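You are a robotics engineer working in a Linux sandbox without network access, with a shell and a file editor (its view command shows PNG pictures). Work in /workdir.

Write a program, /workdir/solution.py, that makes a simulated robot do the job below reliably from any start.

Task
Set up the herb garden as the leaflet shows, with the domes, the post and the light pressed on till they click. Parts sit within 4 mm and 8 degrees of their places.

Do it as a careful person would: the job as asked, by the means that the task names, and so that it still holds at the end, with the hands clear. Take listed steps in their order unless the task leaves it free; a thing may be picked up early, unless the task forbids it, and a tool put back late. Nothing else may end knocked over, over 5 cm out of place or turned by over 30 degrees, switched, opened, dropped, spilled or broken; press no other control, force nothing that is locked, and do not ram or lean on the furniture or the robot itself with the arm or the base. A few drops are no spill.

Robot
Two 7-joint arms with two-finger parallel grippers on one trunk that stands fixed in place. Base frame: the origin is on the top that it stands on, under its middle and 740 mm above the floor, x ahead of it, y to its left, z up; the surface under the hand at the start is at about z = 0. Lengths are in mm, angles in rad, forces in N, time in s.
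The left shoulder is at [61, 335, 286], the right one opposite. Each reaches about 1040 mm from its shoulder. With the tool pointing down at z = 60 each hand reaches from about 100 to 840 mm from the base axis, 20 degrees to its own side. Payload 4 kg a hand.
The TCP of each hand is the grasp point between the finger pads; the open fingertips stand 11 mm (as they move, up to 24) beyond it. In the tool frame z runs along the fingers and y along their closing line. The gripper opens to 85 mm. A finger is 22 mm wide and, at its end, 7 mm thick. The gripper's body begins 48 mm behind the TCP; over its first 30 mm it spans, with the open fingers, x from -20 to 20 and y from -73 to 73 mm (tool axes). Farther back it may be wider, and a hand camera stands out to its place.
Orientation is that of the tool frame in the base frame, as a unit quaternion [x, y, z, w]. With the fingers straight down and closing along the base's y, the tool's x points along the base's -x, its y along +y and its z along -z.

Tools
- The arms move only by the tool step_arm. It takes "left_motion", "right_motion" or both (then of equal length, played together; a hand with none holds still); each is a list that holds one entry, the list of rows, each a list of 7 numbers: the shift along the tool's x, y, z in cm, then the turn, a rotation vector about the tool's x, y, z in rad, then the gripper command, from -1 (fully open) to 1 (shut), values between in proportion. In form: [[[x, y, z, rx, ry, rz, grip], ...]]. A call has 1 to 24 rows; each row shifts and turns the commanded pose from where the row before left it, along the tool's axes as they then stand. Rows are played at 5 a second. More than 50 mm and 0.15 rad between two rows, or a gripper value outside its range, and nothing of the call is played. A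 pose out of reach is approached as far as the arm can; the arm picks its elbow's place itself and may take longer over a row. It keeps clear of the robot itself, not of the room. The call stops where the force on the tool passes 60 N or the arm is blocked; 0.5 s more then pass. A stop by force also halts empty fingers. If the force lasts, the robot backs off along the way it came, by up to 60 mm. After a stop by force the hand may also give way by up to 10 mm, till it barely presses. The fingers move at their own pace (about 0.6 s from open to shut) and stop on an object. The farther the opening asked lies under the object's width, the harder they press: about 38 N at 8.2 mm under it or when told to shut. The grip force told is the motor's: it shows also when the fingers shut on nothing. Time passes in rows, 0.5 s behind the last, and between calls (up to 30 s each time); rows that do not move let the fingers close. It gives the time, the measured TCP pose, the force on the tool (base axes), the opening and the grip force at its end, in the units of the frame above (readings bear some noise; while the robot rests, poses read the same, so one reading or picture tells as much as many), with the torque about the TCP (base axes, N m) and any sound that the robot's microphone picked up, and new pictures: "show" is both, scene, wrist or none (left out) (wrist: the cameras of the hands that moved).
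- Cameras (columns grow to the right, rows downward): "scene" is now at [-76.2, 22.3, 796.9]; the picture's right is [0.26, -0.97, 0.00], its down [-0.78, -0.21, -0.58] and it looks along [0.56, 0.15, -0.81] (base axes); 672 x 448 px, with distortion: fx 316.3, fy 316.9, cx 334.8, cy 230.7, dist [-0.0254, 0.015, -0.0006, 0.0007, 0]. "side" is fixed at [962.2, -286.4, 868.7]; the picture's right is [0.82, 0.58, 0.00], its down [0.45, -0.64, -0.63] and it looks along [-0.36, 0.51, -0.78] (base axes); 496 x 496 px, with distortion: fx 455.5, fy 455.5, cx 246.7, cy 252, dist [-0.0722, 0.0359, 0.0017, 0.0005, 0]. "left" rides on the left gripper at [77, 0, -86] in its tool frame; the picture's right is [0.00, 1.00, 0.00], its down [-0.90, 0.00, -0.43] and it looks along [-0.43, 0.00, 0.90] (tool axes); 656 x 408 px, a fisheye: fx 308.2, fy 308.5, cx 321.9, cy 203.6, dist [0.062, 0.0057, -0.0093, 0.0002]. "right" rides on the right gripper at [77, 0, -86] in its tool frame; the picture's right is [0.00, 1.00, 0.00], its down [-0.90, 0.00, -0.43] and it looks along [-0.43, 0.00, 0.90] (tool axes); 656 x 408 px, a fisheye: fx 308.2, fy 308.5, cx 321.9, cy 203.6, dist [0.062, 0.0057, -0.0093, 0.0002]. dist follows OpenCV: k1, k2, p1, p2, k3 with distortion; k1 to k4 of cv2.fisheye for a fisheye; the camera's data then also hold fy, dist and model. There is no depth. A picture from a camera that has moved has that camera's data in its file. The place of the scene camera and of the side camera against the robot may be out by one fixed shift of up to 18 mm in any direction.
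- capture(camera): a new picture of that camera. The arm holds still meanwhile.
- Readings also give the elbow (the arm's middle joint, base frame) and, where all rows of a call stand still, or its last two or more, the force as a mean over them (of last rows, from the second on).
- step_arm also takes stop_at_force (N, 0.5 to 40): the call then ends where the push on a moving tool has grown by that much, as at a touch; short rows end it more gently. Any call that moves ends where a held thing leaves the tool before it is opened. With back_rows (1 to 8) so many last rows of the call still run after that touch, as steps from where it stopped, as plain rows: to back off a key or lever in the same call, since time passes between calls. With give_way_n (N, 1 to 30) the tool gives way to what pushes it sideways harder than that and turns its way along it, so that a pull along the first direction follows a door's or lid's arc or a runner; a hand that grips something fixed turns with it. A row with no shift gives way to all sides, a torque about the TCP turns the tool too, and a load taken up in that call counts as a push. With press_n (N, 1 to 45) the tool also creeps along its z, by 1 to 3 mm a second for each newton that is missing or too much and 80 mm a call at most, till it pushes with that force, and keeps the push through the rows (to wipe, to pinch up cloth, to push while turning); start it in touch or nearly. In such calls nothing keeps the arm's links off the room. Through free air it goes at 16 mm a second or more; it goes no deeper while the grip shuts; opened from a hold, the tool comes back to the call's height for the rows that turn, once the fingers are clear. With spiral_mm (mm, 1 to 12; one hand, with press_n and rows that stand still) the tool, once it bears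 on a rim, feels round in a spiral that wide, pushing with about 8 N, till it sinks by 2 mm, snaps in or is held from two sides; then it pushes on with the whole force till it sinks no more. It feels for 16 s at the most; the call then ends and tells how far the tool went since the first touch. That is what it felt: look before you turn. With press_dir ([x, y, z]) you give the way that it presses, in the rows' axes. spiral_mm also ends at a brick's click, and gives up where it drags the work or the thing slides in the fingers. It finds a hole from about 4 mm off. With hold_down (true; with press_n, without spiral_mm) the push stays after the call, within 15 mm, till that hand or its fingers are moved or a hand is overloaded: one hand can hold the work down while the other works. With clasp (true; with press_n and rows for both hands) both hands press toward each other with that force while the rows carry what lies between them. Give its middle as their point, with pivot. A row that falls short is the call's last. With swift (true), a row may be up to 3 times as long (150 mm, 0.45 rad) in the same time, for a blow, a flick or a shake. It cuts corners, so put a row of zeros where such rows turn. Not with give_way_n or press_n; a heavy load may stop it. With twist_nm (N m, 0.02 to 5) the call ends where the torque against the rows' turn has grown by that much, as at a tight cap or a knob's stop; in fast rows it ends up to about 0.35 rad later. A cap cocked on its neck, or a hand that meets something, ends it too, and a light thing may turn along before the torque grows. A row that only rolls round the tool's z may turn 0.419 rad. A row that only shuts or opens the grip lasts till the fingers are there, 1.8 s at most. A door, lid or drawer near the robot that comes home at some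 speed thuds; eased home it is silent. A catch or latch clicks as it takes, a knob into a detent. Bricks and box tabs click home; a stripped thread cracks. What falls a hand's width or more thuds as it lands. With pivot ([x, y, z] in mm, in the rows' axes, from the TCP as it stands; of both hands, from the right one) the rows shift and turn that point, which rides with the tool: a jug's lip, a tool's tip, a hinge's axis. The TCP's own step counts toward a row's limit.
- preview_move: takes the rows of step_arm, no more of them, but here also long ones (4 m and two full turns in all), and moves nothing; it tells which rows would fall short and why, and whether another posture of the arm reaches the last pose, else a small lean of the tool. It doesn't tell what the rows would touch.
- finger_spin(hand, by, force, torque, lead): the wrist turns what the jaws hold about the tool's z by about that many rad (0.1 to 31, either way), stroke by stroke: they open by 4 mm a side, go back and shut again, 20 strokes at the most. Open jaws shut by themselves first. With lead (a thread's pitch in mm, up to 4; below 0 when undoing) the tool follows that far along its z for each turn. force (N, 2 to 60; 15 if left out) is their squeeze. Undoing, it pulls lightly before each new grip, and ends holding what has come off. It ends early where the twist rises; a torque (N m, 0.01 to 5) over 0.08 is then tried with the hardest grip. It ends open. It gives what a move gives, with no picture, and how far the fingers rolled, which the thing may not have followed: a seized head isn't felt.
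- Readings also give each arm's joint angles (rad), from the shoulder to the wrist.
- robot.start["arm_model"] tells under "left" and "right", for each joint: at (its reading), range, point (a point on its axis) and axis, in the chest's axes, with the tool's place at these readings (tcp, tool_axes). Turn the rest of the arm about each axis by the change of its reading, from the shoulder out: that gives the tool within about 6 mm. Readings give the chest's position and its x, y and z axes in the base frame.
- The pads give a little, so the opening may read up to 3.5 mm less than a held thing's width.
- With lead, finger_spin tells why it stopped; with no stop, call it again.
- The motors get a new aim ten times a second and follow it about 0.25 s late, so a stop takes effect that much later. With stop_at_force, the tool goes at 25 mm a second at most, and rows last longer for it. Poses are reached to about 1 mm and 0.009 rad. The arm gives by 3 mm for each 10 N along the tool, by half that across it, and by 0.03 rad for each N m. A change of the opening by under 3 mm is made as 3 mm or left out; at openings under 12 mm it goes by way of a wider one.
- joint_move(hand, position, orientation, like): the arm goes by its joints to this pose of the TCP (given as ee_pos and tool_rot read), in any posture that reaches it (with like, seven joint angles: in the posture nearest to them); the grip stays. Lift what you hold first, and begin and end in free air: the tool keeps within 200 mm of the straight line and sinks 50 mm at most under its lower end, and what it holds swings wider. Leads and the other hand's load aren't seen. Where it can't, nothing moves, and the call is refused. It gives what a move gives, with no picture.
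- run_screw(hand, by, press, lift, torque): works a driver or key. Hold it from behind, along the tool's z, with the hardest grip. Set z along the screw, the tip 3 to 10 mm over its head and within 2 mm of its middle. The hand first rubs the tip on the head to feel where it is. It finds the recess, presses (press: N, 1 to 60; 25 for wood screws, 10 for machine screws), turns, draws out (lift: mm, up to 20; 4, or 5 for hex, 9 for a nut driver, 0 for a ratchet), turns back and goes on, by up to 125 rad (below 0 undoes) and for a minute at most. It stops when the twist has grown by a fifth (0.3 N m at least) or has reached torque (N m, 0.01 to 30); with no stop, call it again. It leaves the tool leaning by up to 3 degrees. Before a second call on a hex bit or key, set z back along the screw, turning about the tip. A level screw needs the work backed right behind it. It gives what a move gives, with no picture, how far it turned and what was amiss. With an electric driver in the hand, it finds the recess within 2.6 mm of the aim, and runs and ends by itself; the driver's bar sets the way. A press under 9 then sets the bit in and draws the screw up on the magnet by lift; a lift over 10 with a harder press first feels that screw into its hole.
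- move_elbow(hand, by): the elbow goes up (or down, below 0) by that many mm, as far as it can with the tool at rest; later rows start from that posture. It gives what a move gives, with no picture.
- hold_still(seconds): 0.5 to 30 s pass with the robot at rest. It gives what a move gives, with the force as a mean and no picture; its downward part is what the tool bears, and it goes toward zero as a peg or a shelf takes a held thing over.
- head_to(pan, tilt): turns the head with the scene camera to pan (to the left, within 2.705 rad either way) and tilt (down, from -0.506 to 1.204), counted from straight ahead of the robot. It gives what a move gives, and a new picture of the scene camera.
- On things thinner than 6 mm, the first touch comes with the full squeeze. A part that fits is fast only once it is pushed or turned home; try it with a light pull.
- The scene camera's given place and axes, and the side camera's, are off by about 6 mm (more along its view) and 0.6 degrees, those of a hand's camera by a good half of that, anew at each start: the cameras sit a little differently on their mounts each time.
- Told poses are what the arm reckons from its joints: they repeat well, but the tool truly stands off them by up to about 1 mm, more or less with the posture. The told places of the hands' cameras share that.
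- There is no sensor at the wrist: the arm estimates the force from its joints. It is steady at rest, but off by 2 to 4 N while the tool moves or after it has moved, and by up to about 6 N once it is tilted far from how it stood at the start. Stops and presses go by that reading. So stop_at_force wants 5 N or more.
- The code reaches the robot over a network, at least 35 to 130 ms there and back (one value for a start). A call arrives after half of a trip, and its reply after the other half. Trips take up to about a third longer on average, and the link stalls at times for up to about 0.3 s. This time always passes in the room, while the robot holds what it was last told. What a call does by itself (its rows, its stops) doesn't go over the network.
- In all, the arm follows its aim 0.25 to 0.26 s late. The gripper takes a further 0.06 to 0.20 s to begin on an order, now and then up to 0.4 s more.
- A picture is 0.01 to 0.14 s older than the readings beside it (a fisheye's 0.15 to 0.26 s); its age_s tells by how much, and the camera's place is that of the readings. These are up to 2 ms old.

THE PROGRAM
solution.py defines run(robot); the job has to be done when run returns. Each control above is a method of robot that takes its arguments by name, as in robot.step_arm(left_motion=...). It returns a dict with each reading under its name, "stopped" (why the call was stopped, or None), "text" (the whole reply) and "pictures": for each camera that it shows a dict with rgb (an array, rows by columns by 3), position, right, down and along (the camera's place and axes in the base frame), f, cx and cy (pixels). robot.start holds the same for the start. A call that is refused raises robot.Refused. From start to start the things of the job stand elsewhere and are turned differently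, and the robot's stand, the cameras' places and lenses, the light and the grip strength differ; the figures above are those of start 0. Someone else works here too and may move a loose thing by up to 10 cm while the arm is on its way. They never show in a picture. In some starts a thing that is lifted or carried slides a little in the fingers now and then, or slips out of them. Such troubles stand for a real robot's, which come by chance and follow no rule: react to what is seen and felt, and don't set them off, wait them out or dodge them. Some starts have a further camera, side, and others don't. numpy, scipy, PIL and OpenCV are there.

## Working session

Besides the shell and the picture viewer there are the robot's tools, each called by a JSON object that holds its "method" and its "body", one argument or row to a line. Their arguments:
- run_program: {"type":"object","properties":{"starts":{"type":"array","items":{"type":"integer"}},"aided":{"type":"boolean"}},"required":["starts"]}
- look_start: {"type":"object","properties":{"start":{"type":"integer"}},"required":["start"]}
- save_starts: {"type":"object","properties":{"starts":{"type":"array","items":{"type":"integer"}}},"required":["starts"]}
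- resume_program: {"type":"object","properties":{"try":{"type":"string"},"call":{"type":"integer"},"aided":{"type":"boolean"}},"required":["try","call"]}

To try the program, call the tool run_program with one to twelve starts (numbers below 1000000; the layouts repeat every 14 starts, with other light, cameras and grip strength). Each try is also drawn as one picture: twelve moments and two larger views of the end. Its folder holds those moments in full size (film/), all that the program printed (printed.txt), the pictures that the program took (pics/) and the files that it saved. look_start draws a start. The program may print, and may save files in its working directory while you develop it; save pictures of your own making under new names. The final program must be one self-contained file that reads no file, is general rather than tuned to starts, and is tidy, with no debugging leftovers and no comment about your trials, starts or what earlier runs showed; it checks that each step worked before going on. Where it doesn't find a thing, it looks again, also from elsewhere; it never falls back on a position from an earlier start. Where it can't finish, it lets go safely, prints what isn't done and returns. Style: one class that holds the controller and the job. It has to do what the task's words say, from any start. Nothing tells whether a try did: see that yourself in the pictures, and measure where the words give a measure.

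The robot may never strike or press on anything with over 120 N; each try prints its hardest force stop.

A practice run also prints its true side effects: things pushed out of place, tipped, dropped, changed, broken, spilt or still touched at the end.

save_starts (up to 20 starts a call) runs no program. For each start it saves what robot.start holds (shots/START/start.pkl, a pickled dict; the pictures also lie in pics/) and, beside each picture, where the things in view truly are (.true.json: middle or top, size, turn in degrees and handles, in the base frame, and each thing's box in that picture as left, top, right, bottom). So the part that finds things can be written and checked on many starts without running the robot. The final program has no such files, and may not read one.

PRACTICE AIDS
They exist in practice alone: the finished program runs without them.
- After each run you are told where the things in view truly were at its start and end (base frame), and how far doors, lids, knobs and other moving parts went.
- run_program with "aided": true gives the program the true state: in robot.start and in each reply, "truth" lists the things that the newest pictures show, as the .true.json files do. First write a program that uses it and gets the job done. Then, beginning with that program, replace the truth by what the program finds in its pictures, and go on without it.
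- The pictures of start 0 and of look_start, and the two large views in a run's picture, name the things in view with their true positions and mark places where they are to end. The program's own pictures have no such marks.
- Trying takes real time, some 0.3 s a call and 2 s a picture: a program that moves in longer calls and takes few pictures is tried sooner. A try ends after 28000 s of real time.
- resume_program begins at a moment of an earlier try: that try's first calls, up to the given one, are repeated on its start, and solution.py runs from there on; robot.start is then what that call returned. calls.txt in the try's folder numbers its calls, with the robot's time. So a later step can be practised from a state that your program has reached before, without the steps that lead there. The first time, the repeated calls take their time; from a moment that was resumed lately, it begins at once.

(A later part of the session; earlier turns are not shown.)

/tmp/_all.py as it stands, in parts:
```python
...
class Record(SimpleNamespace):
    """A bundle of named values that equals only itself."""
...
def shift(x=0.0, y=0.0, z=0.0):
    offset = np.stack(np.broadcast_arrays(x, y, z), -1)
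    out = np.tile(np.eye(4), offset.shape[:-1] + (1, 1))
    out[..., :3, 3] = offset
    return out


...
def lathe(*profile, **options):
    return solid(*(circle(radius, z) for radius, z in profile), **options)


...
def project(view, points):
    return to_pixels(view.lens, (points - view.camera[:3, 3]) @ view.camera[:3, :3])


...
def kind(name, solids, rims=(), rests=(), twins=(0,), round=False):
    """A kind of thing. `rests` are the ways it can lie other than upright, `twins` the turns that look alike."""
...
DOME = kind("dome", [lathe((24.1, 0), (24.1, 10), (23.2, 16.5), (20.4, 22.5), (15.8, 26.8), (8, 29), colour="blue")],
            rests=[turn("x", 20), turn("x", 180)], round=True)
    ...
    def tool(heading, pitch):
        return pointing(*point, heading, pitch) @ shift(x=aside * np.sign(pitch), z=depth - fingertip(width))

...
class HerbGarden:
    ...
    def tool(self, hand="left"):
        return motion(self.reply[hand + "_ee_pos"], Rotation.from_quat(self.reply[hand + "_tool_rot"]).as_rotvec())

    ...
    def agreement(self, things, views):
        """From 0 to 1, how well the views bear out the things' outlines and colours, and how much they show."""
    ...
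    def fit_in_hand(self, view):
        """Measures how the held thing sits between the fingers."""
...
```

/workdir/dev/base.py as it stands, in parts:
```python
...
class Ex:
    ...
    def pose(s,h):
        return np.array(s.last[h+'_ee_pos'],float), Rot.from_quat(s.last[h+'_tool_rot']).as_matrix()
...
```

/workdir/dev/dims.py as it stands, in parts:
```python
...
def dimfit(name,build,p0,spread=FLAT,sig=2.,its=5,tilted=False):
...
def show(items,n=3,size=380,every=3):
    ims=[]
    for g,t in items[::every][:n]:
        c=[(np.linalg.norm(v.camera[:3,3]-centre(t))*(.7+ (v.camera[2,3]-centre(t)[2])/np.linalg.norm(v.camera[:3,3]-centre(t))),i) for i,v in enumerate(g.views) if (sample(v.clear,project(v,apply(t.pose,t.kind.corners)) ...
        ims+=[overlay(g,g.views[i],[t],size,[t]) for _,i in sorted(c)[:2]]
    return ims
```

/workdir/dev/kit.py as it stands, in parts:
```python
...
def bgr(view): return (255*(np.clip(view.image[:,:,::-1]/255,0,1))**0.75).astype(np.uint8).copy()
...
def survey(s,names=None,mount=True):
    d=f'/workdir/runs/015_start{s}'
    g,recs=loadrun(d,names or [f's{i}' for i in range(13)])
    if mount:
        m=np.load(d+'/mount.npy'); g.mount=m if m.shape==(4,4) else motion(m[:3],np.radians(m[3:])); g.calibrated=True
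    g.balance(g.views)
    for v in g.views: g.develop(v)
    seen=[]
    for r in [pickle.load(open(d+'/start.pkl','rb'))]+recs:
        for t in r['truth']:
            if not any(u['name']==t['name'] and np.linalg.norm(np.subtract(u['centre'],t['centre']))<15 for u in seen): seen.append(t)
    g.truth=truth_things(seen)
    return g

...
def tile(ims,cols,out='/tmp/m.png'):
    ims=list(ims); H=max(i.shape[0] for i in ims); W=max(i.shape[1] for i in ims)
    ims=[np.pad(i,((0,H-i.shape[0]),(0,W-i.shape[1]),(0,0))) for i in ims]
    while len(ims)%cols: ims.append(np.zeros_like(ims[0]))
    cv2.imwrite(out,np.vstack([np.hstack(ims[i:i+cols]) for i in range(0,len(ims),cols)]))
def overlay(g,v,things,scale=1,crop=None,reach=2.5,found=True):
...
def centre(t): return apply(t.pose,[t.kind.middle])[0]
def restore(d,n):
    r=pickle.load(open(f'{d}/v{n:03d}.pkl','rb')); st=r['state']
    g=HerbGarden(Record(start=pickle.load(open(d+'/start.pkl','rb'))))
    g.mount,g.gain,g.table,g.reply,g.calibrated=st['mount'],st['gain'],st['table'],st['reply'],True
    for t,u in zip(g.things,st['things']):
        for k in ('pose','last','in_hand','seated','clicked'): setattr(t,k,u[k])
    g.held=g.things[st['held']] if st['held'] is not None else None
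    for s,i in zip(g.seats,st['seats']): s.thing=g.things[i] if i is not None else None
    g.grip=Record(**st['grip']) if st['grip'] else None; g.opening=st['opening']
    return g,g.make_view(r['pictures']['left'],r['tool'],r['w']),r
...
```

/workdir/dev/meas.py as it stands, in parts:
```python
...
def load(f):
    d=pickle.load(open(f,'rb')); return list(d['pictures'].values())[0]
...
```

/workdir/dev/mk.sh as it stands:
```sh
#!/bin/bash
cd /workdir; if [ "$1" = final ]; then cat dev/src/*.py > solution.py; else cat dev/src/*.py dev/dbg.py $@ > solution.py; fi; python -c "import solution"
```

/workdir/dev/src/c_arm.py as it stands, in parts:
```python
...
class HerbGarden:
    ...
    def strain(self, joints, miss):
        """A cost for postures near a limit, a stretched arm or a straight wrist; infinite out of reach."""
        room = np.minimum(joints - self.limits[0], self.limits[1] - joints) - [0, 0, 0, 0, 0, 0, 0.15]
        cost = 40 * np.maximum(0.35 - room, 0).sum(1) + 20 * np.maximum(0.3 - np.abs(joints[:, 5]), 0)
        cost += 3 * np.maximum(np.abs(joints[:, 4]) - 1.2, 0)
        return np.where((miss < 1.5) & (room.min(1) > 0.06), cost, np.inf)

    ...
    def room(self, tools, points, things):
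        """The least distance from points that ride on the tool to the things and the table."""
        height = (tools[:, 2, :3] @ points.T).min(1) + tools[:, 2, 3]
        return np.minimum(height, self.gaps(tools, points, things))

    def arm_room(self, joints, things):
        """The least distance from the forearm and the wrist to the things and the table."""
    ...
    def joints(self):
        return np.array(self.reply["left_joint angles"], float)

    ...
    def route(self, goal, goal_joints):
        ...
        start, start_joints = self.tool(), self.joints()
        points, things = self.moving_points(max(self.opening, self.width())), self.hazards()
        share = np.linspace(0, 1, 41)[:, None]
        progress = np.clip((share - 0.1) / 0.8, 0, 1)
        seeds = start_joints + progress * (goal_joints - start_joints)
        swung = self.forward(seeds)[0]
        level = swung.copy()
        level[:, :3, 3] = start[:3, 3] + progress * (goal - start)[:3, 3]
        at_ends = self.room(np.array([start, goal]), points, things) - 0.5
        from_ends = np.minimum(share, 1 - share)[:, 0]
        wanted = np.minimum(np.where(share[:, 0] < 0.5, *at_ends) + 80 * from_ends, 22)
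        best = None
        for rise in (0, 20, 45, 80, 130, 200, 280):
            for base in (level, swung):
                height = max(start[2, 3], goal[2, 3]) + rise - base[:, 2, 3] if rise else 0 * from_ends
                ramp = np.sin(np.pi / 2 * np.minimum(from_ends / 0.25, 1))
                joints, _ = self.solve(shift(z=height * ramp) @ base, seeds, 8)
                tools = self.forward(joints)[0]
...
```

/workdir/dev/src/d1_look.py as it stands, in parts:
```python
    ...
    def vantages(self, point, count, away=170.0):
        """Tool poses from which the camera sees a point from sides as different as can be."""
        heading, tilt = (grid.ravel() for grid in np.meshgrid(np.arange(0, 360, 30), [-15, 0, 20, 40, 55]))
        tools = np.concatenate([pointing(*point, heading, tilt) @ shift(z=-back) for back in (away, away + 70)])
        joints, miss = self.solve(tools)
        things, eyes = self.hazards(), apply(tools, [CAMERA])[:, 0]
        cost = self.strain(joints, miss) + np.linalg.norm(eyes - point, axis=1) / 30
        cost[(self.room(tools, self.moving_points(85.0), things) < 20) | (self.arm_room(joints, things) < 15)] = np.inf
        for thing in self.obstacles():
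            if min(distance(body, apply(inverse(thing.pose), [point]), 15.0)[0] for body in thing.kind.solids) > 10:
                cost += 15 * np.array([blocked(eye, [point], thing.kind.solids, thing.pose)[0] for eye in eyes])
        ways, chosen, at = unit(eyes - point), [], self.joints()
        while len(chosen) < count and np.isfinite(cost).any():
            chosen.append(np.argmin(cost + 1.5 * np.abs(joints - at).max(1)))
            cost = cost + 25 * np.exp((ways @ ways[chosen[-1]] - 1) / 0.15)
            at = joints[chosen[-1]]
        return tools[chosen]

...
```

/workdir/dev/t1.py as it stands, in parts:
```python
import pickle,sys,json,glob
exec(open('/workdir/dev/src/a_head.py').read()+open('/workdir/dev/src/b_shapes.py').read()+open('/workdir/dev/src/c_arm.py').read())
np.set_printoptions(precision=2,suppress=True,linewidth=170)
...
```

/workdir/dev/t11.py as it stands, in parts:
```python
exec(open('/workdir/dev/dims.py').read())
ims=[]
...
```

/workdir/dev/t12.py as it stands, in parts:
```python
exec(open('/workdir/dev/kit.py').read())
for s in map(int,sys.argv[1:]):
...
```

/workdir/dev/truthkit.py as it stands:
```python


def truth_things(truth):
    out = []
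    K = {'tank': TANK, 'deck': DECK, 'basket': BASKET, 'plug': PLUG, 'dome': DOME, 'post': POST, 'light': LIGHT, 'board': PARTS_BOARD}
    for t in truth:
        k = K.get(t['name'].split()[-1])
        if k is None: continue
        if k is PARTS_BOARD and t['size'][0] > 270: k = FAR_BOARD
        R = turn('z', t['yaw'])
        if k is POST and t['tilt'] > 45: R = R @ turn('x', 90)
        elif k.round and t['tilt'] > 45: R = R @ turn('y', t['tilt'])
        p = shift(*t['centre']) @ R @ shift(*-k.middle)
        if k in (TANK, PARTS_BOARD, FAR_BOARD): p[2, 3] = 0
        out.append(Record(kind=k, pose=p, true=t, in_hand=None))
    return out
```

```bash
cd /workdir && cat > dev/ed.py <<'E'
def cut(f, a, b, new):
    p='/workdir/dev/src/'+f if '/' not in f else f; s=open(p).read(); i=s.index(a); j=s.index(b,i) if b else len(s)
    open(p,'w').write(s[:i]+new+s[j:])
def sub(f, a, b):
    p='/workdir/dev/src/'+f if '/' not in f else f; s=open(p).read(); assert s.count(a)==1,(f,a,s.count(a)); open(p,'w').write(s.replace(a,b))
E
python - <<'E'
exec(open('/workdir/dev/ed.py').read())
sub('c_arm.py','''        at_ends = self.room(np.array([start, goal]), points, things) - 0.5
''','''        at_ends = np.minimum(self.room(np.array([start, goal]), points, things),
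                             self.arm_room(np.array([start_joints, goal_joints]), things)) - 0.5
''')
sub('d1_look.py','''        cost = self.strain(joints, miss) + np.linalg.norm(eyes - point, axis=1) / 30
''','''        cost = (self.strain(joints, miss) + np.linalg.norm(eyes - point, axis=1) / 30 + np.tile(tilt, 2) / 15
                + 8 * np.maximum(joints[:, 0] - 0.9, 0))
''')
E
dev/mk.sh
```

```text
(no output)
```

{"method": "run_program", "body": {
  "starts": [8,1],
  "aided": true
}}

```text
start 8: the program ran to its end; ended at 509 s after 347 calls; force stops 0; side effects: none; picture: runs/020_start8/film.png
truly, at the start (base frame, mm): herb garden tank middle [558.0, 177.0, 39.0], turned -83.0 degrees; grow deck middle [821.0, 218.0, 22.0], turned -91.0 degrees; grow basket middle [352.0, 302.0, 36.0], turned 71.0 degrees; peat plug middle [187.0, 364.0, 28.0], turned -5.0 degrees; grow basket middle [369.0, 202.0, 36.0], turned -180.0 degrees; peat plug middle [297.0, 202.0, 38.0], turned -180.0 degrees; grow basket middle [394.0, 104.0, 36.0], turned -120.0 degrees; peat plug middle [327.0, 120.0, 38.0], turned 179.0 degrees; grow dome middle [248.0, 329.0, 25.0], turned 20.0 degrees; grow dome middle [229.0, 202.0, 25.0], turned -180.0 degrees; grow dome middle [229.0, 112.0, 25.0], turned -180.0 degrees; lamp post middle [171.0, 202.0, 24.0], turned 0.0 degrees; grow light middle [1027.0, 222.0, 21.0], turned -165.0 degrees; herb garden leaflet middle [586.0, -89.0, 133.0], turned -178.0 degrees; herb garden parts board middle [275.0, 202.0, 12.0], turned -180.0 degrees
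truly, at the end (base frame, mm): herb garden tank middle [558.0, 177.0, 39.0], turned -83.0 degrees; grow deck middle [542.0, 175.0, 84.0], turned -83.0 degrees; grow basket middle [533.0, 259.0, 69.0], turned 61.0 degrees; peat plug middle [534.0, 260.0, 74.0], turned -161.0 degrees; grow basket middle [554.0, 90.0, 69.0], turned 150.0 degrees; peat plug middle [554.0, 90.0, 74.0], turned 144.0 degrees; grow basket middle [542.0, 175.0, 69.0], turned -131.0 degrees; peat plug middle [542.0, 175.0, 74.0], turned -167.0 degrees; grow dome middle [248.0, 329.0, 25.0], turned 20.0 degrees; grow dome middle [536.0, 251.0, 105.0], turned 158.0 degrees; grow dome middle [229.0, 112.0, 25.0], turned -180.0 degrees; lamp post middle [171.0, 202.0, 24.0], turned 0.0 degrees; grow light middle [853.0, 291.0, 21.0], turned -120.0 degrees; herb garden parts board middle [275.0, 202.0, 12.0], turned -180.0 degrees; herb garden leaflet middle [586.0, -89.0, 133.0], turned -178.0 degrees; herb garden parts board middle [893.0, 217.0, 5.0], turned 179.0 degrees
Setback: moved: basket
Setback: the dome doesn't click
Setback: the dome doesn't click
Setback: the dome doesn't click
Setback: the dome doesn't click
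Setback: the dome doesn't click
Stopping: debug limit
Not done: dome, dome, dome, post, light | sim 509 real 311

start 1: the program ran to its end; ended at 570 s after 380 calls; force stops 0; side effects: none; picture: runs/020_start1/film.png
truly, at the start (base frame, mm): herb garden tank middle [561.0, 208.0, 39.0], turned 103.0 degrees; grow deck middle [806.0, 264.0, 22.0], turned -95.0 degrees; grow basket middle [394.0, 325.0, 36.0], turned -95.0 degrees; peat plug middle [292.0, 293.0, 38.0], turned 104.0 degrees; grow basket middle [406.0, 214.0, 36.0], turned -74.0 degrees; peat plug middle [323.0, 202.0, 38.0], turned 179.0 degrees; grow basket middle [393.0, 110.0, 36.0], turned 179.0 degrees; peat plug middle [321.0, 112.0, 38.0], turned 179.0 degrees; grow dome middle [303.0, 362.0, 22.0], turned 119.0 degrees; grow dome middle [255.0, 204.0, 25.0], turned 179.0 degrees; grow dome middle [253.0, 114.0, 25.0], turned 179.0 degrees; lamp post middle [197.0, 205.0, 24.0], turned -1.0 degrees; grow light middle [968.0, 175.0, 21.0], turned 82.0 degrees; herb garden leaflet middle [512.0, -104.0, 133.0], turned -173.0 degrees; herb garden parts board middle [301.0, 203.0, 12.0], turned 179.0 degrees
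truly, at the end (base frame, mm): herb garden tank middle [561.0, 208.0, 39.0], turned 103.0 degrees; grow deck middle [577.0, 212.0, 84.0], turned -77.0 degrees; grow basket middle [577.0, 213.0, 69.0], turned -137.0 degrees; peat plug middle [559.0, 295.0, 74.0], turned 92.0 degrees; grow basket middle [596.0, 129.0, 69.0], turned -99.0 degrees; peat plug middle [577.0, 213.0, 74.0], turned -170.0 degrees; grow basket middle [558.0, 295.0, 69.0], turned 160.0 degrees; peat plug middle [596.0, 128.0, 74.0], turned -174.0 degrees; grow dome middle [577.0, 213.0, 101.0], turned 105.0 degrees; grow dome middle [558.0, 295.0, 101.0], turned -122.0 degrees; grow dome middle [596.0, 129.0, 101.0], turned 169.0 degrees; lamp post middle [817.0, 268.0, 18.0], turned 74.0 degrees; grow light middle [968.0, 175.0, 21.0], turned 82.0 degrees; herb garden leaflet middle [512.0, -104.0, 133.0], turned -173.0 degrees; herb garden parts board middle [301.0, 203.0, 12.0], turned 179.0 degrees
Setback: moved: tank
Setback: the post didn't stay
Setback: no grip reaches the post
Setback: no grip reaches the post
Setback: no grip reaches the post
Setback: no grip reaches the post
Stopping: debug limit
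Not done: post, light | sim 570 real 348
```

```bash
cd /workdir && awk '/FETCH dome/{f=1} f' runs/020_start8/log.txt | cut -c1-210 | head -32; echo; grep -B4 -A3 Setback runs/020_start8/log.txt | head -9 | cut -c1-200; echo ------; awk '/FETCH dome/{f=1} f' runs/020_start1/log.txt | grep -v "follow.*True" | cut -c1-210
```

```text
 399.2 FETCH dome at [226.5 202.1  24.5] tilt 0.0 yaw 160.0 | err [ 0.1  0.3 -0.5] true tilt 0 yaw -180 grip at [-5.5  1.5 26.4] lean 30 head -35 w 48.0
 404.8   follow v68 True agree 0.85->0.89/32 moved [-0.6  0.5  0. ] 0.0 dome at [225.9 202.7  24.5] tilt 0.0 yaw 160.0 | err [-0.5  0.9 -0.5] true tilt 0 yaw -180
 408.0   follow v69 True agree 0.85->0.86/36 moved [-0.4 -0.   0. ] 0.0 dome at [225.5 202.6  24.6] tilt 0.0 yaw 160.0 | err [-0.9  0.8 -0.5] true tilt 0 yaw -180
 414.0   in hand v70 agree 0.81/26 w 46.0 [-1.2  0.2  2.2] [-1.4 -7.4 -0.3] dome at [222.  203.6  69. ] tilt 7.3 yaw 160.8 | err [-3.4  3.8 -0.1] true tilt 0 yaw 180
 414.0 INSERT dome 9 lean 23 head -53
 418.8   in hand v71 agree 0.87/26 w 46.0 [ 0.   0.1 -0.1] [-0.3 -0.8 -0. ] dome at [529.3 261.1 139. ] tilt 1.0 yaw 142.5 | err [-2.1  4.3 -1.1] true tilt 7 yaw 161
 418.8   follow v71 True agree 0.80->0.86/200 moved [-0.5  0.4  0.6] 0.1 garden
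 421.6      {'stop_at_force': 7} off [-0.4  0.3  8.6] F [ 0.5 -1.5  0.4] w 48.7  stopped in row 5 (left hand): the force on the tool changed by as much as was asked; the c 
 423.8      {'press_n': 10} off [-0.7  0.5  4.7] F [-1.5 -1.5  9.2] w 48.7   
 425.6      {'press_n': 22} off [0.5 0.1 2.9] F [-4.9 -1.9 22.1] w 48.7   
 427.4      {'press_n': 32} off [ 1.3 -0.1 -5.8] F [-3.6 -1.1 30.2] w 48.3   
 428.8      {'press_n': 3} off [-0.5  0.6 -5.5] F [ 0.8 -1.1  2.7] w 48.3   
 429.9   follow v72 True agree 0.73->0.81/162 moved [-0.4  0.6  0.9] 0.2 garden
 434.0   follow v73 True agree 0.80->0.86/212 moved [-0.6  0.6  0.5] 0.1 garden
 434.0   follow v73 True agree 0.67->0.66/32 moved [ 0.5 -0.3 -1.4] 0.2 dome at [529.4 260.   99.6] tilt 0.2 yaw 142.1 | err [-3.   8.3 -5.4] true tilt 20 yaw 160
 434.0 PRESS dome at [529.4 259.8 100.5] tilt 0.0 yaw 142.2 | err [-3.   8.1 -4.5] true tilt 20 yaw 160
 441.7      {'stop_at_force': 6} [529.1 260.1 148.5] F [-1.8 -1.3  2.7] w 0.0  stopped in row 4 (left hand): the force on the tool changed by as much as was asked; the c 
 443.9      {'press_n': 30} [530.2 260.1 147.6] F [-9.3  0.6 29.9] w 0.0   
 445.3      {'press_n': 3} [529.1 259.5 148.4] F [-1.7 -0.4  2.8] w 0.0   
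Setback: the dome doesn't click
 449.3 PRESS dome at [529.4 259.8 100.5] tilt 0.0 yaw 142.2 | err [-3.   8.1 -4.5] true tilt 20 yaw 160
 455.6      {'stop_at_force': 6} [529.8 259.9 148.3] F [-1.6 -0.5  3.4] w 0.0  stopped in row 3 (left hand): the force on the tool changed by as much as was asked; the c 
 457.8      {'press_n': 30} [530.6 260.  147.6] F [-8.5  0.8 29.4] w 0.0   
 459.2      {'press_n': 3} [529.3 259.9 148.4] F [-1.  -0.6  3. ] w 0.0   
Setback: the dome doesn't click
 463.4 PRESS dome at [529.4 259.8 100.5] tilt 0.0 yaw 142.2 | err [-3.   8.1 -4.5] true tilt 20 yaw 160
 471.9      {'stop_at_force': 6} [529.  259.9 148.4] F [-1.1 -1.   2.1] w 0.0  stopped in row 3 (left hand): the force on the tool changed by as much as was asked; the c 
 474.1      {'press_n': 30} [530.3 260.1 147.6] F [-9.4  1.2 29.6] w 0.0   
 475.5      {'press_n': 3} [529.4 259.6 148.4] F [-0.6  0.5  1.7] w 0.0   
Setback: the dome doesn't click
 479.7 PRESS dome at [529.4 259.8 100.5] tilt 0.0 yaw 142.2 | err [-4.   8.1 -4.5] true tilt 20 yaw 159
 486.9      {'stop_at_force': 6} [530.  259.5 148.4] F [-2.4 -0.5  0.8] w 0.0  stopped in row 4 (left hand): the force on the tool changed by as much as was asked; the c 

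 236.5 choose 1.2s cost 1.6 
 236.5 FETCH basket at [349.9 302.6  36. ] tilt 0.0 yaw -8.1 | err [ 0.6  0.8 -0. ] true tilt 0 yaw 71 grip at [ 3.2  0.  66.8] lean 10 head -8 w 43.5
 241.1   follow v38 True agree 0.77->0.78/61 moved [ 0.1 -0.5  0. ] 0.0 basket at [350.1 302.1  36. ] tilt 0.0 yaw -8.1 | err [ 0.7  0.3 -0. ] true tilt 0 yaw 71
 244.4   follow v39 False agree 0.10->0.10/71 moved [0. 0. 0.] 0.0 basket at [350.1 302.1  36. ] tilt 0.0 yaw -8.1 | err [-3.3 87.3 -0. ] true tilt 0 yaw 78
Setback: moved: basket
 274.6   follow v43 False agree 0.17->0.17/93 moved [0. 0. 0.] 0.0 basket at [529.4 259.8  69. ] tilt 0.0 yaw 97.2 | err [-10.   85.1  -0. ] true tilt 0 yaw -131
 274.6 find_missing 4 views up to v43 True ['basket at [354.1 215.3  36. ] tilt 0.0 yaw 83.4 | err [ 0.7  0.5 -0. ] true tilt 0 yaw 78']
 274.6 choose 1.3s cost 1.5 
--
------
 339.2 FETCH dome at [303.2 362.   22.3] tilt 21.0 yaw -180.0 | err [ 0.3 -0.5  0.3] true tilt 20 yaw 119 grip at [-1.6  0.9 26.3] lean 20 head -35 w 48.0
 357.9   in hand v59 agree 0.74/28 w 45.1 [ 0.1 -0.   0. ] [ 0.3 -0.6 -0.1] dome at [302.5 360.7  67.9] tilt 20.6 yaw -179.8 | err [-0.4  0.2 -0.1] true tilt 20 yaw 120
 357.9 INSERT dome 8 lean 19 head -47
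 363.0   in hand v60 agree 0.88/27 w 45.1 [-0.5  0.1 -0.5] [-0.1 -2.6  0. ] dome at [576.1 214.1 140. ] tilt 3.1 yaw 163.6 | err [-0.8  0.7  0. ] true tilt 1 yaw 102
 366.9      {'stop_at_force': 7} off [-0.2 -0.5  1.2] F [ 0.8  1.2 -0.4] w 48.4  stopped in row 5 (left hand): the force on the tool changed by as much as was asked; the c 
 368.7      {'press_n': 22} off [ 0.6 -0.6 -0.4] F [-3.7  2.6 21.6] w 48.4 heard: snap  
 370.1      {'press_n': 3} off [ 0.5 -0.6 -0.3] F [2.3 1.3 2.6] w 48.4   
 374.1 choose 1.8s cost 2.7 
 374.1 FETCH dome at [252.8 113.6  24.5] tilt 0.0 yaw 160.0 | err [-0.1 -0.8 -0.5] true tilt 0 yaw 179 grip at [-3.3  1.9 25.5] lean 10 head -50 w 48.0
 392.3   in hand v64 agree 0.85/27 w 44.9 [-0.5  0.  -0.3] [-0.  -1.2 -0. ] dome at [251.9 116.1  70.1] tilt 1.5 yaw 160.3 | err [0.  0.6 0.1] true tilt 1 yaw -180
 392.3 INSERT dome 7 lean 9 head -62
 397.3   in hand v65 agree 0.80/27 w 44.9 [ 0.3 -0.  -0.1] [ 0.1 -0.6  0. ] dome at [596.  127.9 142.2] tilt 0.6 yaw 148.0 | err [0.1 0.5 0.2] true tilt 2 yaw 168
 400.3      {'stop_at_force': 7} off [ 0.5 -0.   7.5] F [ 0.6 -0.2  0.1] w 48.0  stopped in row 4 (left hand): the force on the tool changed by as much as was asked; the c 
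 402.5      {'press_n': 10} off [0.9 0.2 0.8] F [-2.3  0.4  9.6] w 48.0   
 404.3      {'press_n': 22} off [ 0.9  0.1 -0.6] F [-6.6  3.7 21.6] w 48.0 heard: snap  
 405.6      {'press_n': 3} off [ 0.9  0.1 -0.4] F [-1.6  0.8  3.3] w 48.0   
 409.7 choose 0.7s cost 6.3 
 409.7 FETCH dome at [254.7 203.8  24.5] tilt 0.0 yaw 160.0 | err [-0.1 -0.7 -0.5] true tilt 0 yaw 179 grip at [-1.8  0.5 26.3] lean 20 head -35 w 48.0
 425.3   in hand v69 agree 0.89/29 w 45.6 [-1.4  0.1  3.4] [-0.1 -5.  -0.1] dome at [251.5 206.6  68.7] tilt 4.8 yaw 159.7 | err [-2.4  2.2 -2.3] true tilt 1 yaw 178
 425.3 INSERT dome 9 lean 15 head 28
 430.0   in hand v70 agree 0.95/28 w 45.6 [ 1.5  0.4 -1.9] [-2.8 -4.2  0.2] dome at [557.1 297.2 142.9] tilt 4.9 yaw -136.0 | err [-1.7 -2.2 -1.1] true tilt 5 yaw -118
 433.7      {'stop_at_force': 7} off [ 1.9 -2.6  8.7] F [-1.9 -0.2  0.8] w 48.8  stopped in row 5 (left hand): the force on the tool changed by as much as was asked; the c 
 435.9      {'press_n': 10} off [ 1.5 -3.   7.7] F [-1.7  0.   9.7] w 48.8   
 438.6      {'press_n': 12, 'spiral_mm': 4} off [ 1.6 -2.9  2.3] F [-2.8 -1.   2.8] w 48.4  stopped in row 2 (left hand): it sank and bears again, or is held from two sides; the comm 
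 440.4      {'press_n': 22} off [ 1.9 -2.9  2.2] F [-8.9 -1.  22.7] w 48.4   
 442.2      {'press_n': 32} off [ 3.4 -2.3 -0.8] F [-8.3 -1.7 30.6] w 48.4   
 443.6      {'press_n': 3} off [ 1.9 -2.6 -0.6] F [-1.3 -1.2  1.9] w 48.4   
 449.2 PRESS dome at [556.2 296.7 100.5] tilt 0.0 yaw -136.7 | err [-1.7  0.2 -1.5] true tilt 0 yaw -123
 459.0      {'stop_at_force': 6} [556.4 296.  139.3] F [-1.4 -0.8  1.7] w 0.0  stopped in row 5 (left hand): the force on the tool changed by as much as was asked; the c 
 461.2      {'press_n': 30} [557.1 296.  137.6] F [-8.1  0.5 29.7] w 0.0 heard: snap  
 462.6      {'press_n': 3} [556.8 295.9 138.1] F [-1.4 -0.2  3.9] w 0.0   
 463.9    clicked True
 463.9 choose 0.9s cost 13.5 spot
 463.9 FETCH post at [197.  204.5  23.9] tilt 90.1 yaw -1.3 | err [ 0.1 -0.9 -0.1] true tilt 90 yaw -1 grip at [  0.   14.2 190.2] lean 20 head -91 w 24.0
 479.8   in hand v76 agree 0.73/39 w 22.1 [-0.8 -0.1 -0.1] [ 0.6 -0.5  0.3] post at [199.8 207.3  69.6] tilt 90.4 yaw -2.2 | err [1.  1.9 0.6] true tilt 90 yaw -2
 479.8   follow v76 False agree 0.42->0.42/70 moved [0. 0. 0.] 0.0 garden
Setback: moved: tank
 508.9 find_missing 4 views up to v80 True ['tank at [562.  208.6  39. ] tilt 0.0 yaw 103.2 | err [ 1.1  0.2 -0. ] true tilt 0 yaw 103', 'deck at [577.1 212.6  83.5] tilt 0.0 yaw 103.2 | err [ 0.2  0.1 -0.5] tr
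 508.9 SETDOWN [700. 305.   0.] 60
 518.9   in hand v81 agree 0.75/26 w 21.1 [ 3.4 -0.1  0.6] [-1.9 -2.3 -1. ] post at [696.8 304.4 146.4] tilt 2.7 yaw 58.8 | err [-6.   2.9 -1.6] true tilt 2 yaw 73
 522.1      {'stop_at_force': 6} [686.6 311.8 186.1] F [-1.2  1.6  6.8] w 21.1   
 526.4   follow v82 False agree 0.28->0.28/78 moved [0. 0. 0.] 0.0 post at [700.7 304.2  99.5] tilt 0.0 yaw 59.9 | err [-116.1   35.7   81.5] true tilt 91 yaw 74
Setback: the post didn't stay
 557.9   follow v86 False agree 0.31->0.31/118 moved [0. 0. 0.] 0.0 post at [506.  195.4 149.5] tilt 0.0 yaw 103.2 | err [-310.9  -73.   131.5] true tilt 91 yaw 74
 557.9 find_missing 4 views up to v86 True ['post at [817.  268.4  17.5] tilt 91.1 yaw 74.3 | err [ 0.2 -0.  -0.5] true tilt 91 yaw 74']
Setback: no grip reaches the post
Setback: no grip reaches the post
Setback: no grip reaches the post
Setback: no grip reaches the post
Stopping: debug limit
Not done: post, light
```

```bash
cd /workdir && cat > dev/show.py <<'E'
exec(open('/workdir/dev/kit.py').read())
# usage: show.py run kind n1 n2 ... [full]
d=glob.glob('/workdir/runs/'+sys.argv[1]+'*')[0]; kind_=sys.argv[2]; ims=[]
full='full' in sys.argv; plain='plain' in sys.argv
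for n in [int(a) for a in sys.argv[3:] if a.isdigit()]:
    g,v,r=restore(d,n)
    T=[t for t in g.things if t.kind.name==kind_ and t.pose is not None]
    if g.held in T: g.fit_in_hand(v); T=[g.held]
    T=sorted(T,key=lambda t:np.linalg.norm(centre(t)-v.tool[:3,3]))[:1]
    if full: im=overlay(g,v,[] if plain else T,0.8)
    else:
        c=Record(kind=Record(corners=np.vstack([T[0].kind.corners+o for o in ([12,12,12],[-12,-12,-12],[12,-12,-12],[-12,12,12])])),pose=T[0].pose)
        im=overlay(g,v,[] if plain else T,400,crop=[c],found=False)
    cv2.putText(im,str(n),(4,16),0,.6,(0,255,255),2); ims.append(im)
tile(ims,2 if full else 3)
E
python dev/show.py 020_start8 dome 68 69 70 71 72 73
```

```text
(no output)
```

View /tmp/m.png

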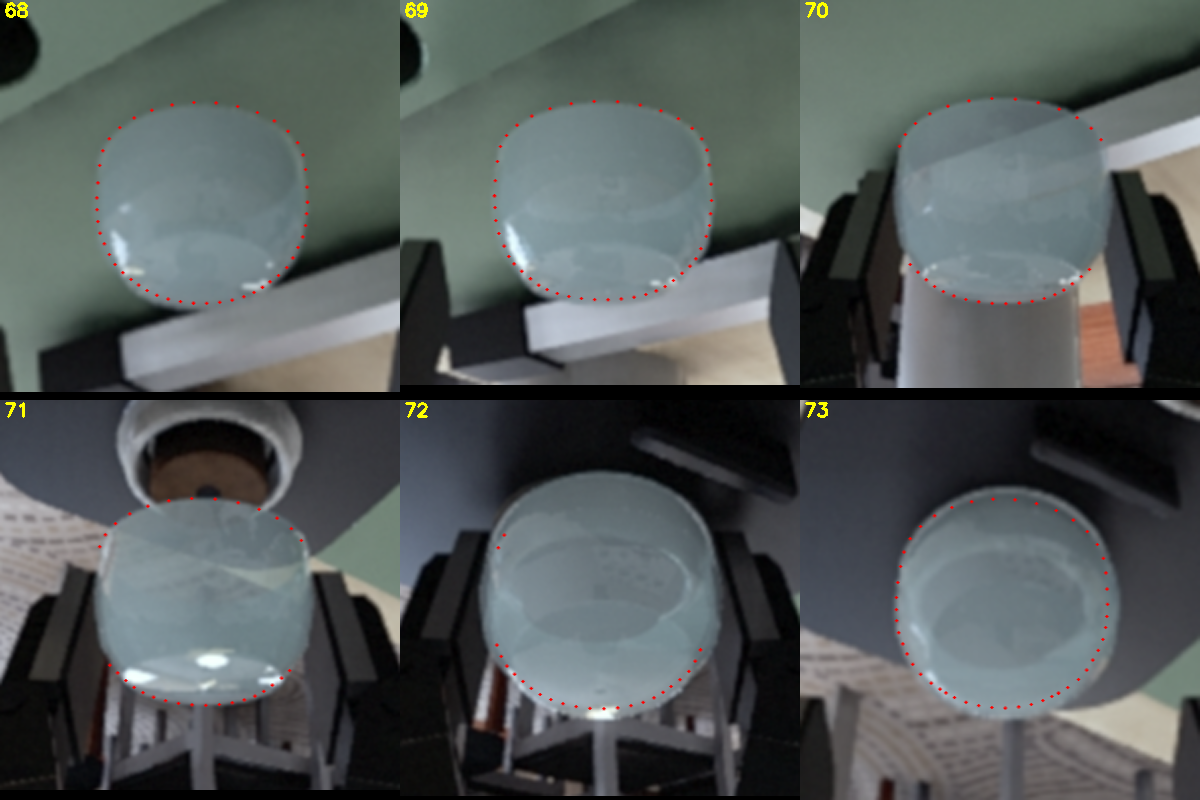

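```bash
cd /workdir && cat dev/dims.py | head -50; python - <<'E'
import pickle
r=pickle.load(open('/workdir/runs/020_start8/v070.pkl','rb'))
print([t for t in r['truth'] if 'dome' in t['name'] or 'post' in t['name']])
E
cat > /tmp/t3.py <<'E'
exec(open('/workdir/dev/kit.py').read())
ims=[]
for d,n,c in [('020_start8',71,(322,215)),('020_start8',69,(322,165)),('020_start1',69,(322,215)),('020_start1',70,(322,215))]:
    g,v,r=restore('/workdir/runs/'+d,n)
    T=sorted([t for t in g.things if t.kind is DOME],key=lambda t:np.linalg.norm(centre(t)-v.tool[:3,3]))[0]
    c=project(v,centre(T)[None])[0].astype(int)
    im=bgr(v)[c[1]-60:c[1]+60,c[0]-75:c[0]+75]; im=cv2.resize(im,None,fx=4,fy=4,interpolation=cv2.INTER_CUBIC)
    im=np.clip((im.astype(float)-60)*2,0,255).astype(np.uint8)[::-1]
    ims.append(im)
tile(ims,2)
E
python /tmp/t3.py
```

```text
exec(open('/workdir/dev/kit.py').read())
G=[]
for s in STARTS:
    g=survey(s); g.things=[t for t in g.truth if not (t.kind.round and t.true['tilt']>5)]
    big=[t for t in g.things if t.kind in (TANK,PARTS_BOARD,FAR_BOARD) or t.kind is DECK and t.true['tilt']==0]
    g.fit(big,g.views,[FLAT]*len(big),(4,2.5,2),mount=True); G.append(g)
def dimfit(name,build,p0,spread=FLAT,sig=2.,its=5,tilted=False):
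    names=list(p0); p=np.array([p0[n] for n in names],float); pr=p.copy()
    items=[(g,t) for g in G for t in g.things if t.kind.name==name and (t.true['tilt'] in (0,90) or tilted)]
    mk=lambda p: build(Record(**dict(zip(names,p))))
    for it in range(its):
        k=mk(p); D=[]
        for i in range(len(p)):
            for h in (1e-3,-1e-3):
                q=p.copy(); q[i]+=h; e=mk(q).edges.points
                if e.shape==k.edges.points.shape: D.append((e-k.edges.points)/h); break
            else: D.append(0*k.edges.points); print('no deriv',names[i])
        D=np.stack(D,-1); H=np.eye(len(p))/sig**2; b=-(p-pr)/sig**2; res=[]
        for g,t in items:
            t.kind=k; g.fit([t],g.views,[spread],(3,2) if it==0 else (2,))
            J=[];r=[];w=[]; c=centre(t)
            for v in g.views:
                f=g.match_edges(v,t,2.0)
                if not f: continue
                J.append(np.c_[f.pull,np.cross(f.points-c,f.pull),np.einsum('na,nap->np',f.pull@t.pose[:3,:3],D[f.index])]); r.append(f.offset); w.append(f.strength*f.length/(1+(f.offset/.8)**2)**2)
            J,r,w=map(np.concatenate,(J,r,w)); A=(J.T*w)@J; B=(J.T*w)@r; A[:6,:6]+=np.diag(1/(np.array(spread)*[1,1,1,.0175,.0175,.0175])**2)
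            S=np.linalg.solve(A[:6,:6],np.c_[A[:6,6:],B[:6]]); H+=A[6:,6:]-A[6:,:6]@S[:,:-1]; b+=B[6:]-A[6:,:6]@S[:,-1]; res.append(np.median(abs(r)))
        p=p+np.linalg.solve(H,b)
    print(name,len(items),'med res %.2f'%np.mean(res),'agree %.2f'%np.mean([g.agreement(t,g.views)[0] for g,t in items]),{n:round(float(x),1) for n,x in zip(names,p)})
    return items
def show(items,n=3,size=380,every=3):
    ims=[]
    for g,t in items[::every][:n]:
        c=[(np.linalg.norm(v.camera[:3,3]-centre(t))*(.7+ (v.camera[2,3]-centre(t)[2])/np.linalg.norm(v.camera[:3,3]-centre(t))),i) for i,v in enumerate(g.views) if (sample(v.clear,project(v,apply(t.pose,t.kind.corners)))>.99).mean()>.9]
        ims+=[overlay(g,g.views[i],[t],size,[t]) for _,i in sorted(c)[:2]]
    return ims
[{'name': 'grow dome', 'centre': [248.0, 329.0, 25.0], 'size': [49.0, 48.0, 29.0], 'yaw': 20.0, 'tilt': 0, 'foot_top_z': [10.0, 39.0]}, {'name': 'grow dome', 'centre': [228.0, 200.0, 69.0], 'size': [49.0, 48.0, 29.0], 'yaw': 180.0, 'tilt': 0, 'foot_top_z': [55.0, 84.0]}, {'name': 'grow dome', 'centre': [229.0, 112.0, 25.0], 'size': [49.0, 48.0, 29.0], 'yaw': -180.0, 'tilt': 0, 'foot_top_z': [10.0, 39.0]}, {'name': 'lamp post', 'centre': [171.0, 202.0, 24.0], 'size': [28.0, 18.0, 200.0], 'yaw': 0.0, 'tilt': 90, 'foot_top_z': [15.0, 33.0]}]
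```

View /tmp/m.png

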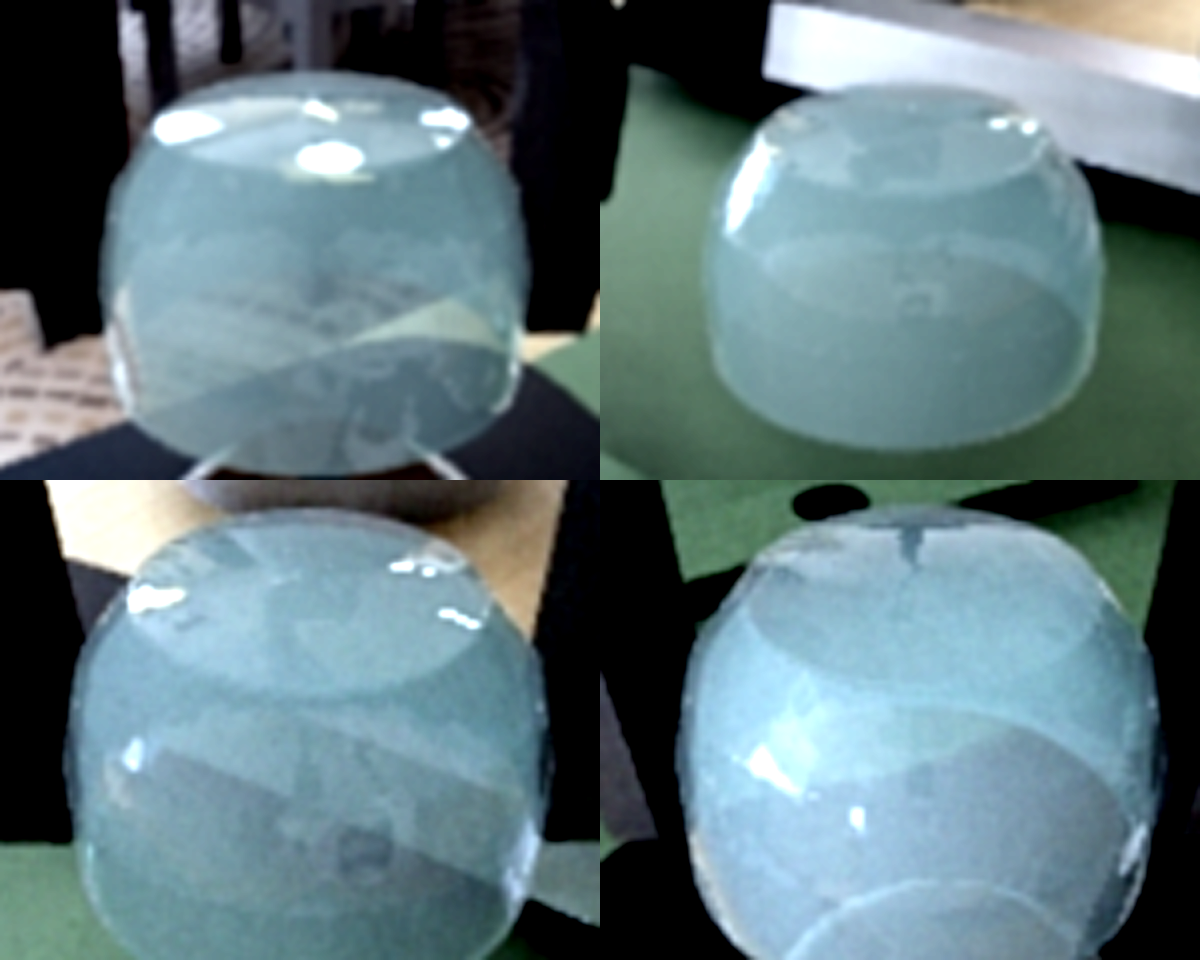

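```bash
cd /workdir && cat > /tmp/t4.py <<'E'
exec(open('/workdir/dev/kit.py').read())
src=open('/workdir/dev/dims.py').read(); exec(src[src.index('def dimfit'):].replace('g.agreement(t,','g.agreement([t],'))
G=[]
for d in ['020_start8','020_start1']:
    d='/workdir/runs/'+d
    for n in range(12,76):
        if not os.path.exists(f'{d}/v{n:03d}.pkl'): continue
        g,v,r=restore(d,n); g.views=[v]; keep=[]
        for t in g.things:
            if t.kind is DOME and t.pose is not None and not t.seated and np.linalg.norm(centre(t)-v.camera[:3,3])<230:
                u=min([u for u in r['truth'] if 'dome' in u['name']] or [None],key=lambda u: u and np.linalg.norm(centre(t)-u['centre']))
                if u and u['tilt']==0 and np.linalg.norm(centre(t)-u['centre'])<8 and g.agreement([t],[v])[1]>15:
                    t.true=u; t.pose=shift(*t.pose[:2,3],10 if t is not g.held else u['foot_top_z'][0]); keep.append(t)
        for t in g.things:
            if t.kind is DOME and t not in keep: t.true={'tilt':5}
        if keep: G.append(g)
print(len(G))
def build(p): return kind('dome',[lathe((p.r0,0),(p.r1,12),(p.r2,17.5),(p.r3,23.5),(p.r4,p.h),colour='blue')],round=True)
items=dimfit('dome',build,dict(r0=24.2,r1=24.2,r2=23.5,r3=21.2,r4=17.5,h=29),spread=(2,2,.7,.05,.05,.05),its=6)
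items.sort(key=lambda it: np.linalg.norm(centre(it[1])-it[0].views[0].camera[:3,3]))
tile([overlay(g,g.views[0],[t],300,[t],found=False) for g,t in items[:8]],4)
E
python /tmp/t4.py
```

```text
23
no deriv r0
no deriv r1Traceback (most recent call last):
  File "/tmp/t4.py", line 19, in <module>
    items=dimfit('dome',build,dict(r0=24.2,r1=24.2,r2=23.5,r3=21.2,r4=17.5,h=29),spread=(2,2,.7,.05,.05,.05),its=6)
  File "<string>", line 20, in dimfit
ValueError: need at least one array to concatenate
```

View /tmp/m.png

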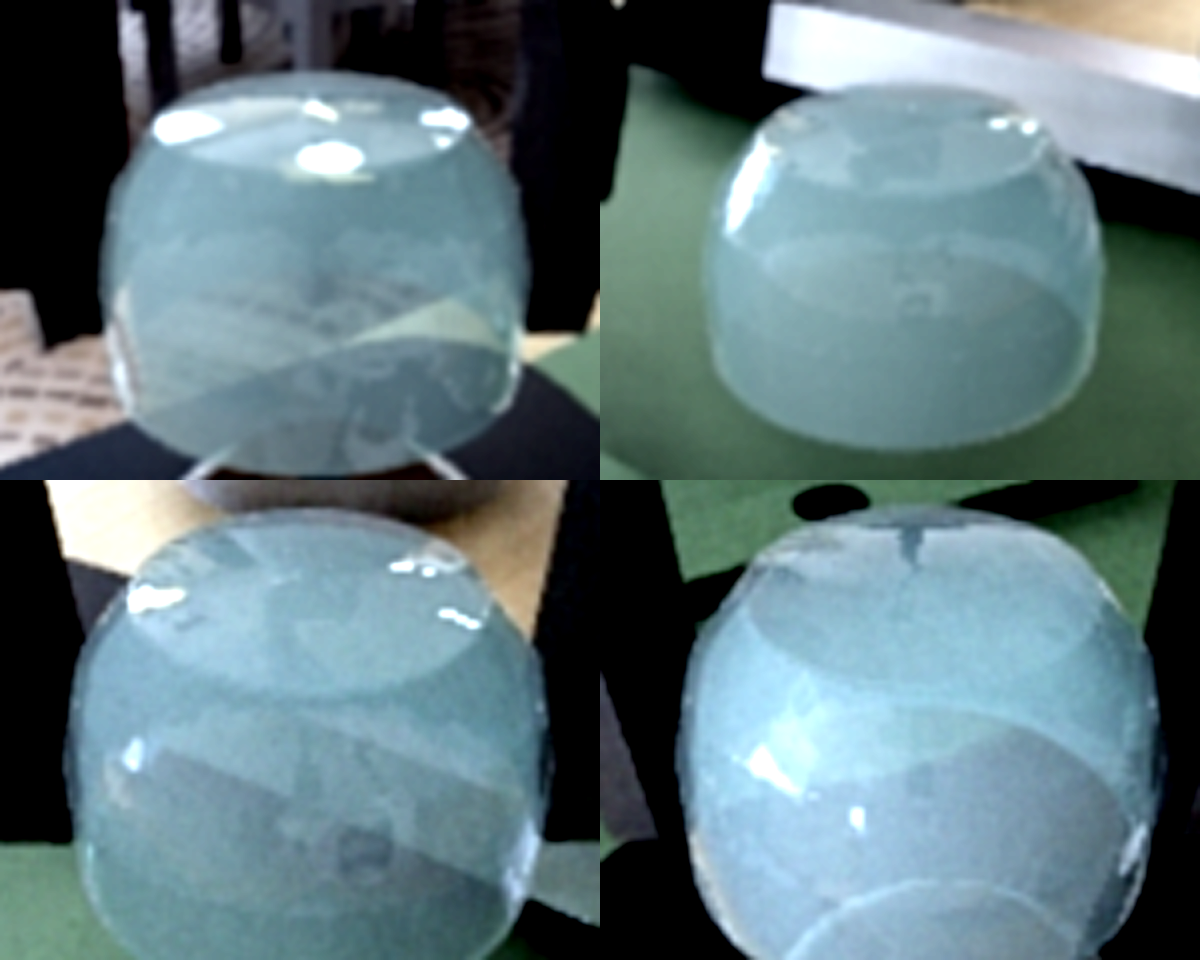

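```bash
cd /workdir && sed -i 's/(p.r1,12)/(p.r1,11.5)/; s/(p.r2,17.5)/(p.r2,17)/; s/(p.r3,23.5)/(p.r3,22.3)/' /tmp/t4.py && sed -i 's/            J,r,w=map(np.concatenate,(J,r,w)); A=/            if not J: continue\n            J,r,w=map(np.concatenate,(J,r,w)); A=/' dev/dims.py && sed -i 's/u\[.foot_top_z.\]\[0\])/u["foot_top_z"][0]+0.3)/' /tmp/t4.py && python /tmp/t4.py
```

```text
23
dome 27 med res 0.19 agree 0.84 {'r0': 24.3, 'r1': 24.4, 'r2': 23.3, 'r3': 21.2, 'r4': 16.6, 'h': 27.7}
```

View /tmp/m.png

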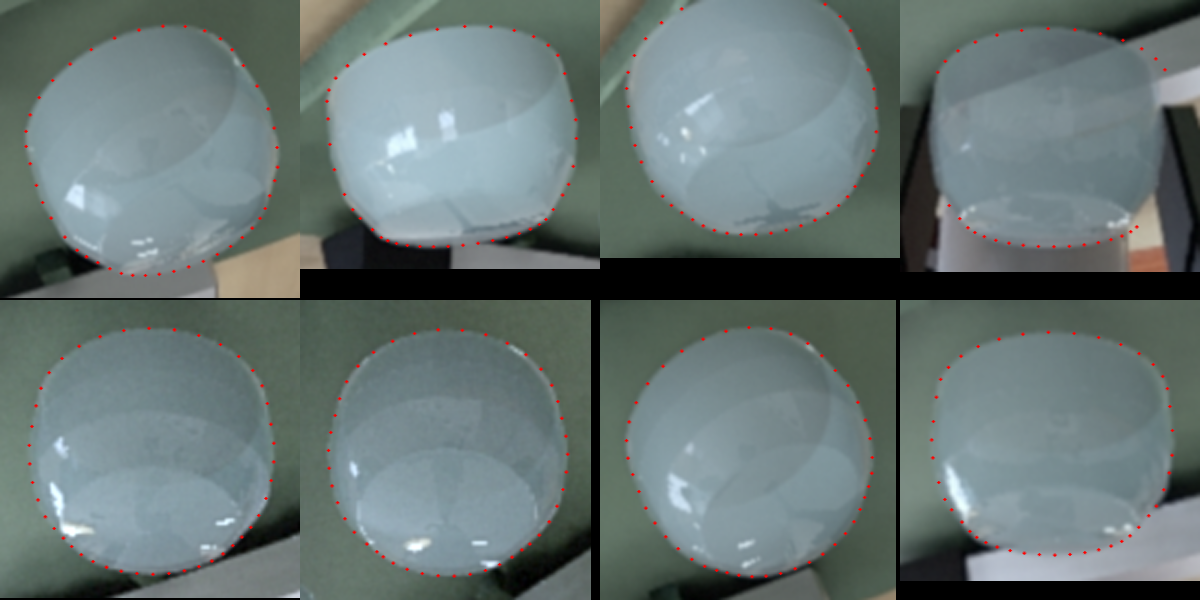

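```bash
cd /workdir && awk '$2>515 && $2<528' runs/020_start1/calls.txt; python dev/show.py 020_start1 post 75 76 81 82 full
```

```text
347 516.6 s step_arm
348 517.8 s step_arm
349 518.9 s hold_still
350 519.0 s capture
351 520.5 s step_arm
352 522.1 s step_arm
353 523.7 s step_arm
354 525.3 s step_arm
355 526.4 s hold_still
356 526.5 s capture
```

View /tmp/m.png

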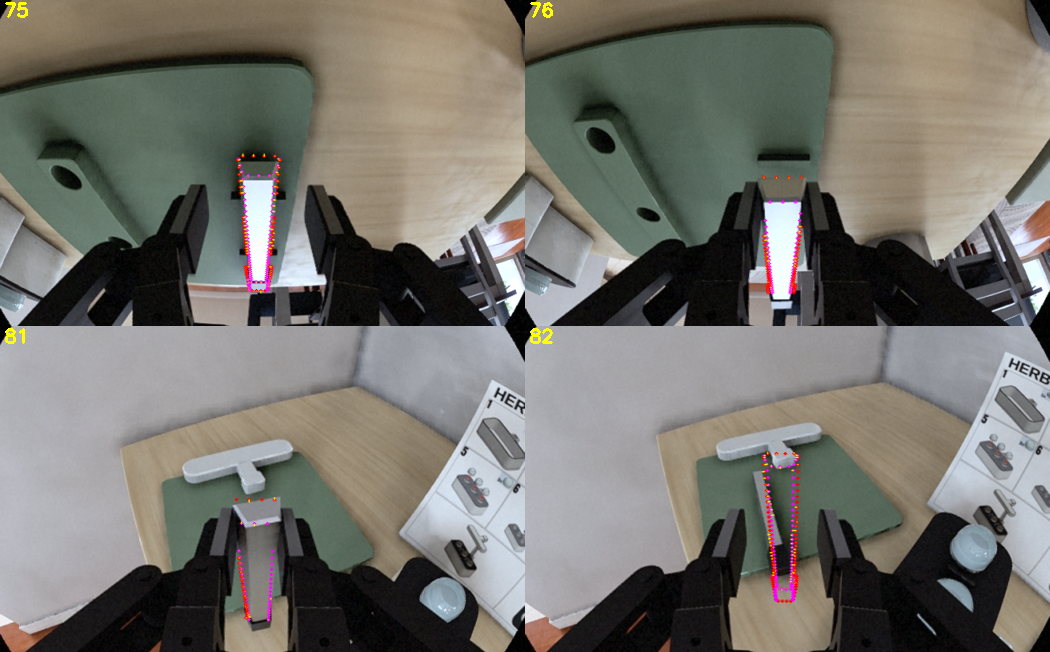

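```bash
cd /workdir && cat > solution.py <<'E'
import numpy as np
def run(robot):
    def tell(n, s):
        r = robot.capture(camera='left')
        print(n, s['left_ee_pos'], s['left_contact_force'], s['left_gripper_width'], [(t['centre'], t['tilt'], t['yaw'], t['foot_top_z']) for t in r['truth'] if 'post' in t['name']])
    tell('start', robot.start)
    for w in (20, 22, 24, 27, 30):
        tell(w, robot.step_arm(left_motion=[[[0, 0, 0, 0, 0, 0, 1 - 2 * w / 85]] * 2]))
E
```

```text
(no output)
```

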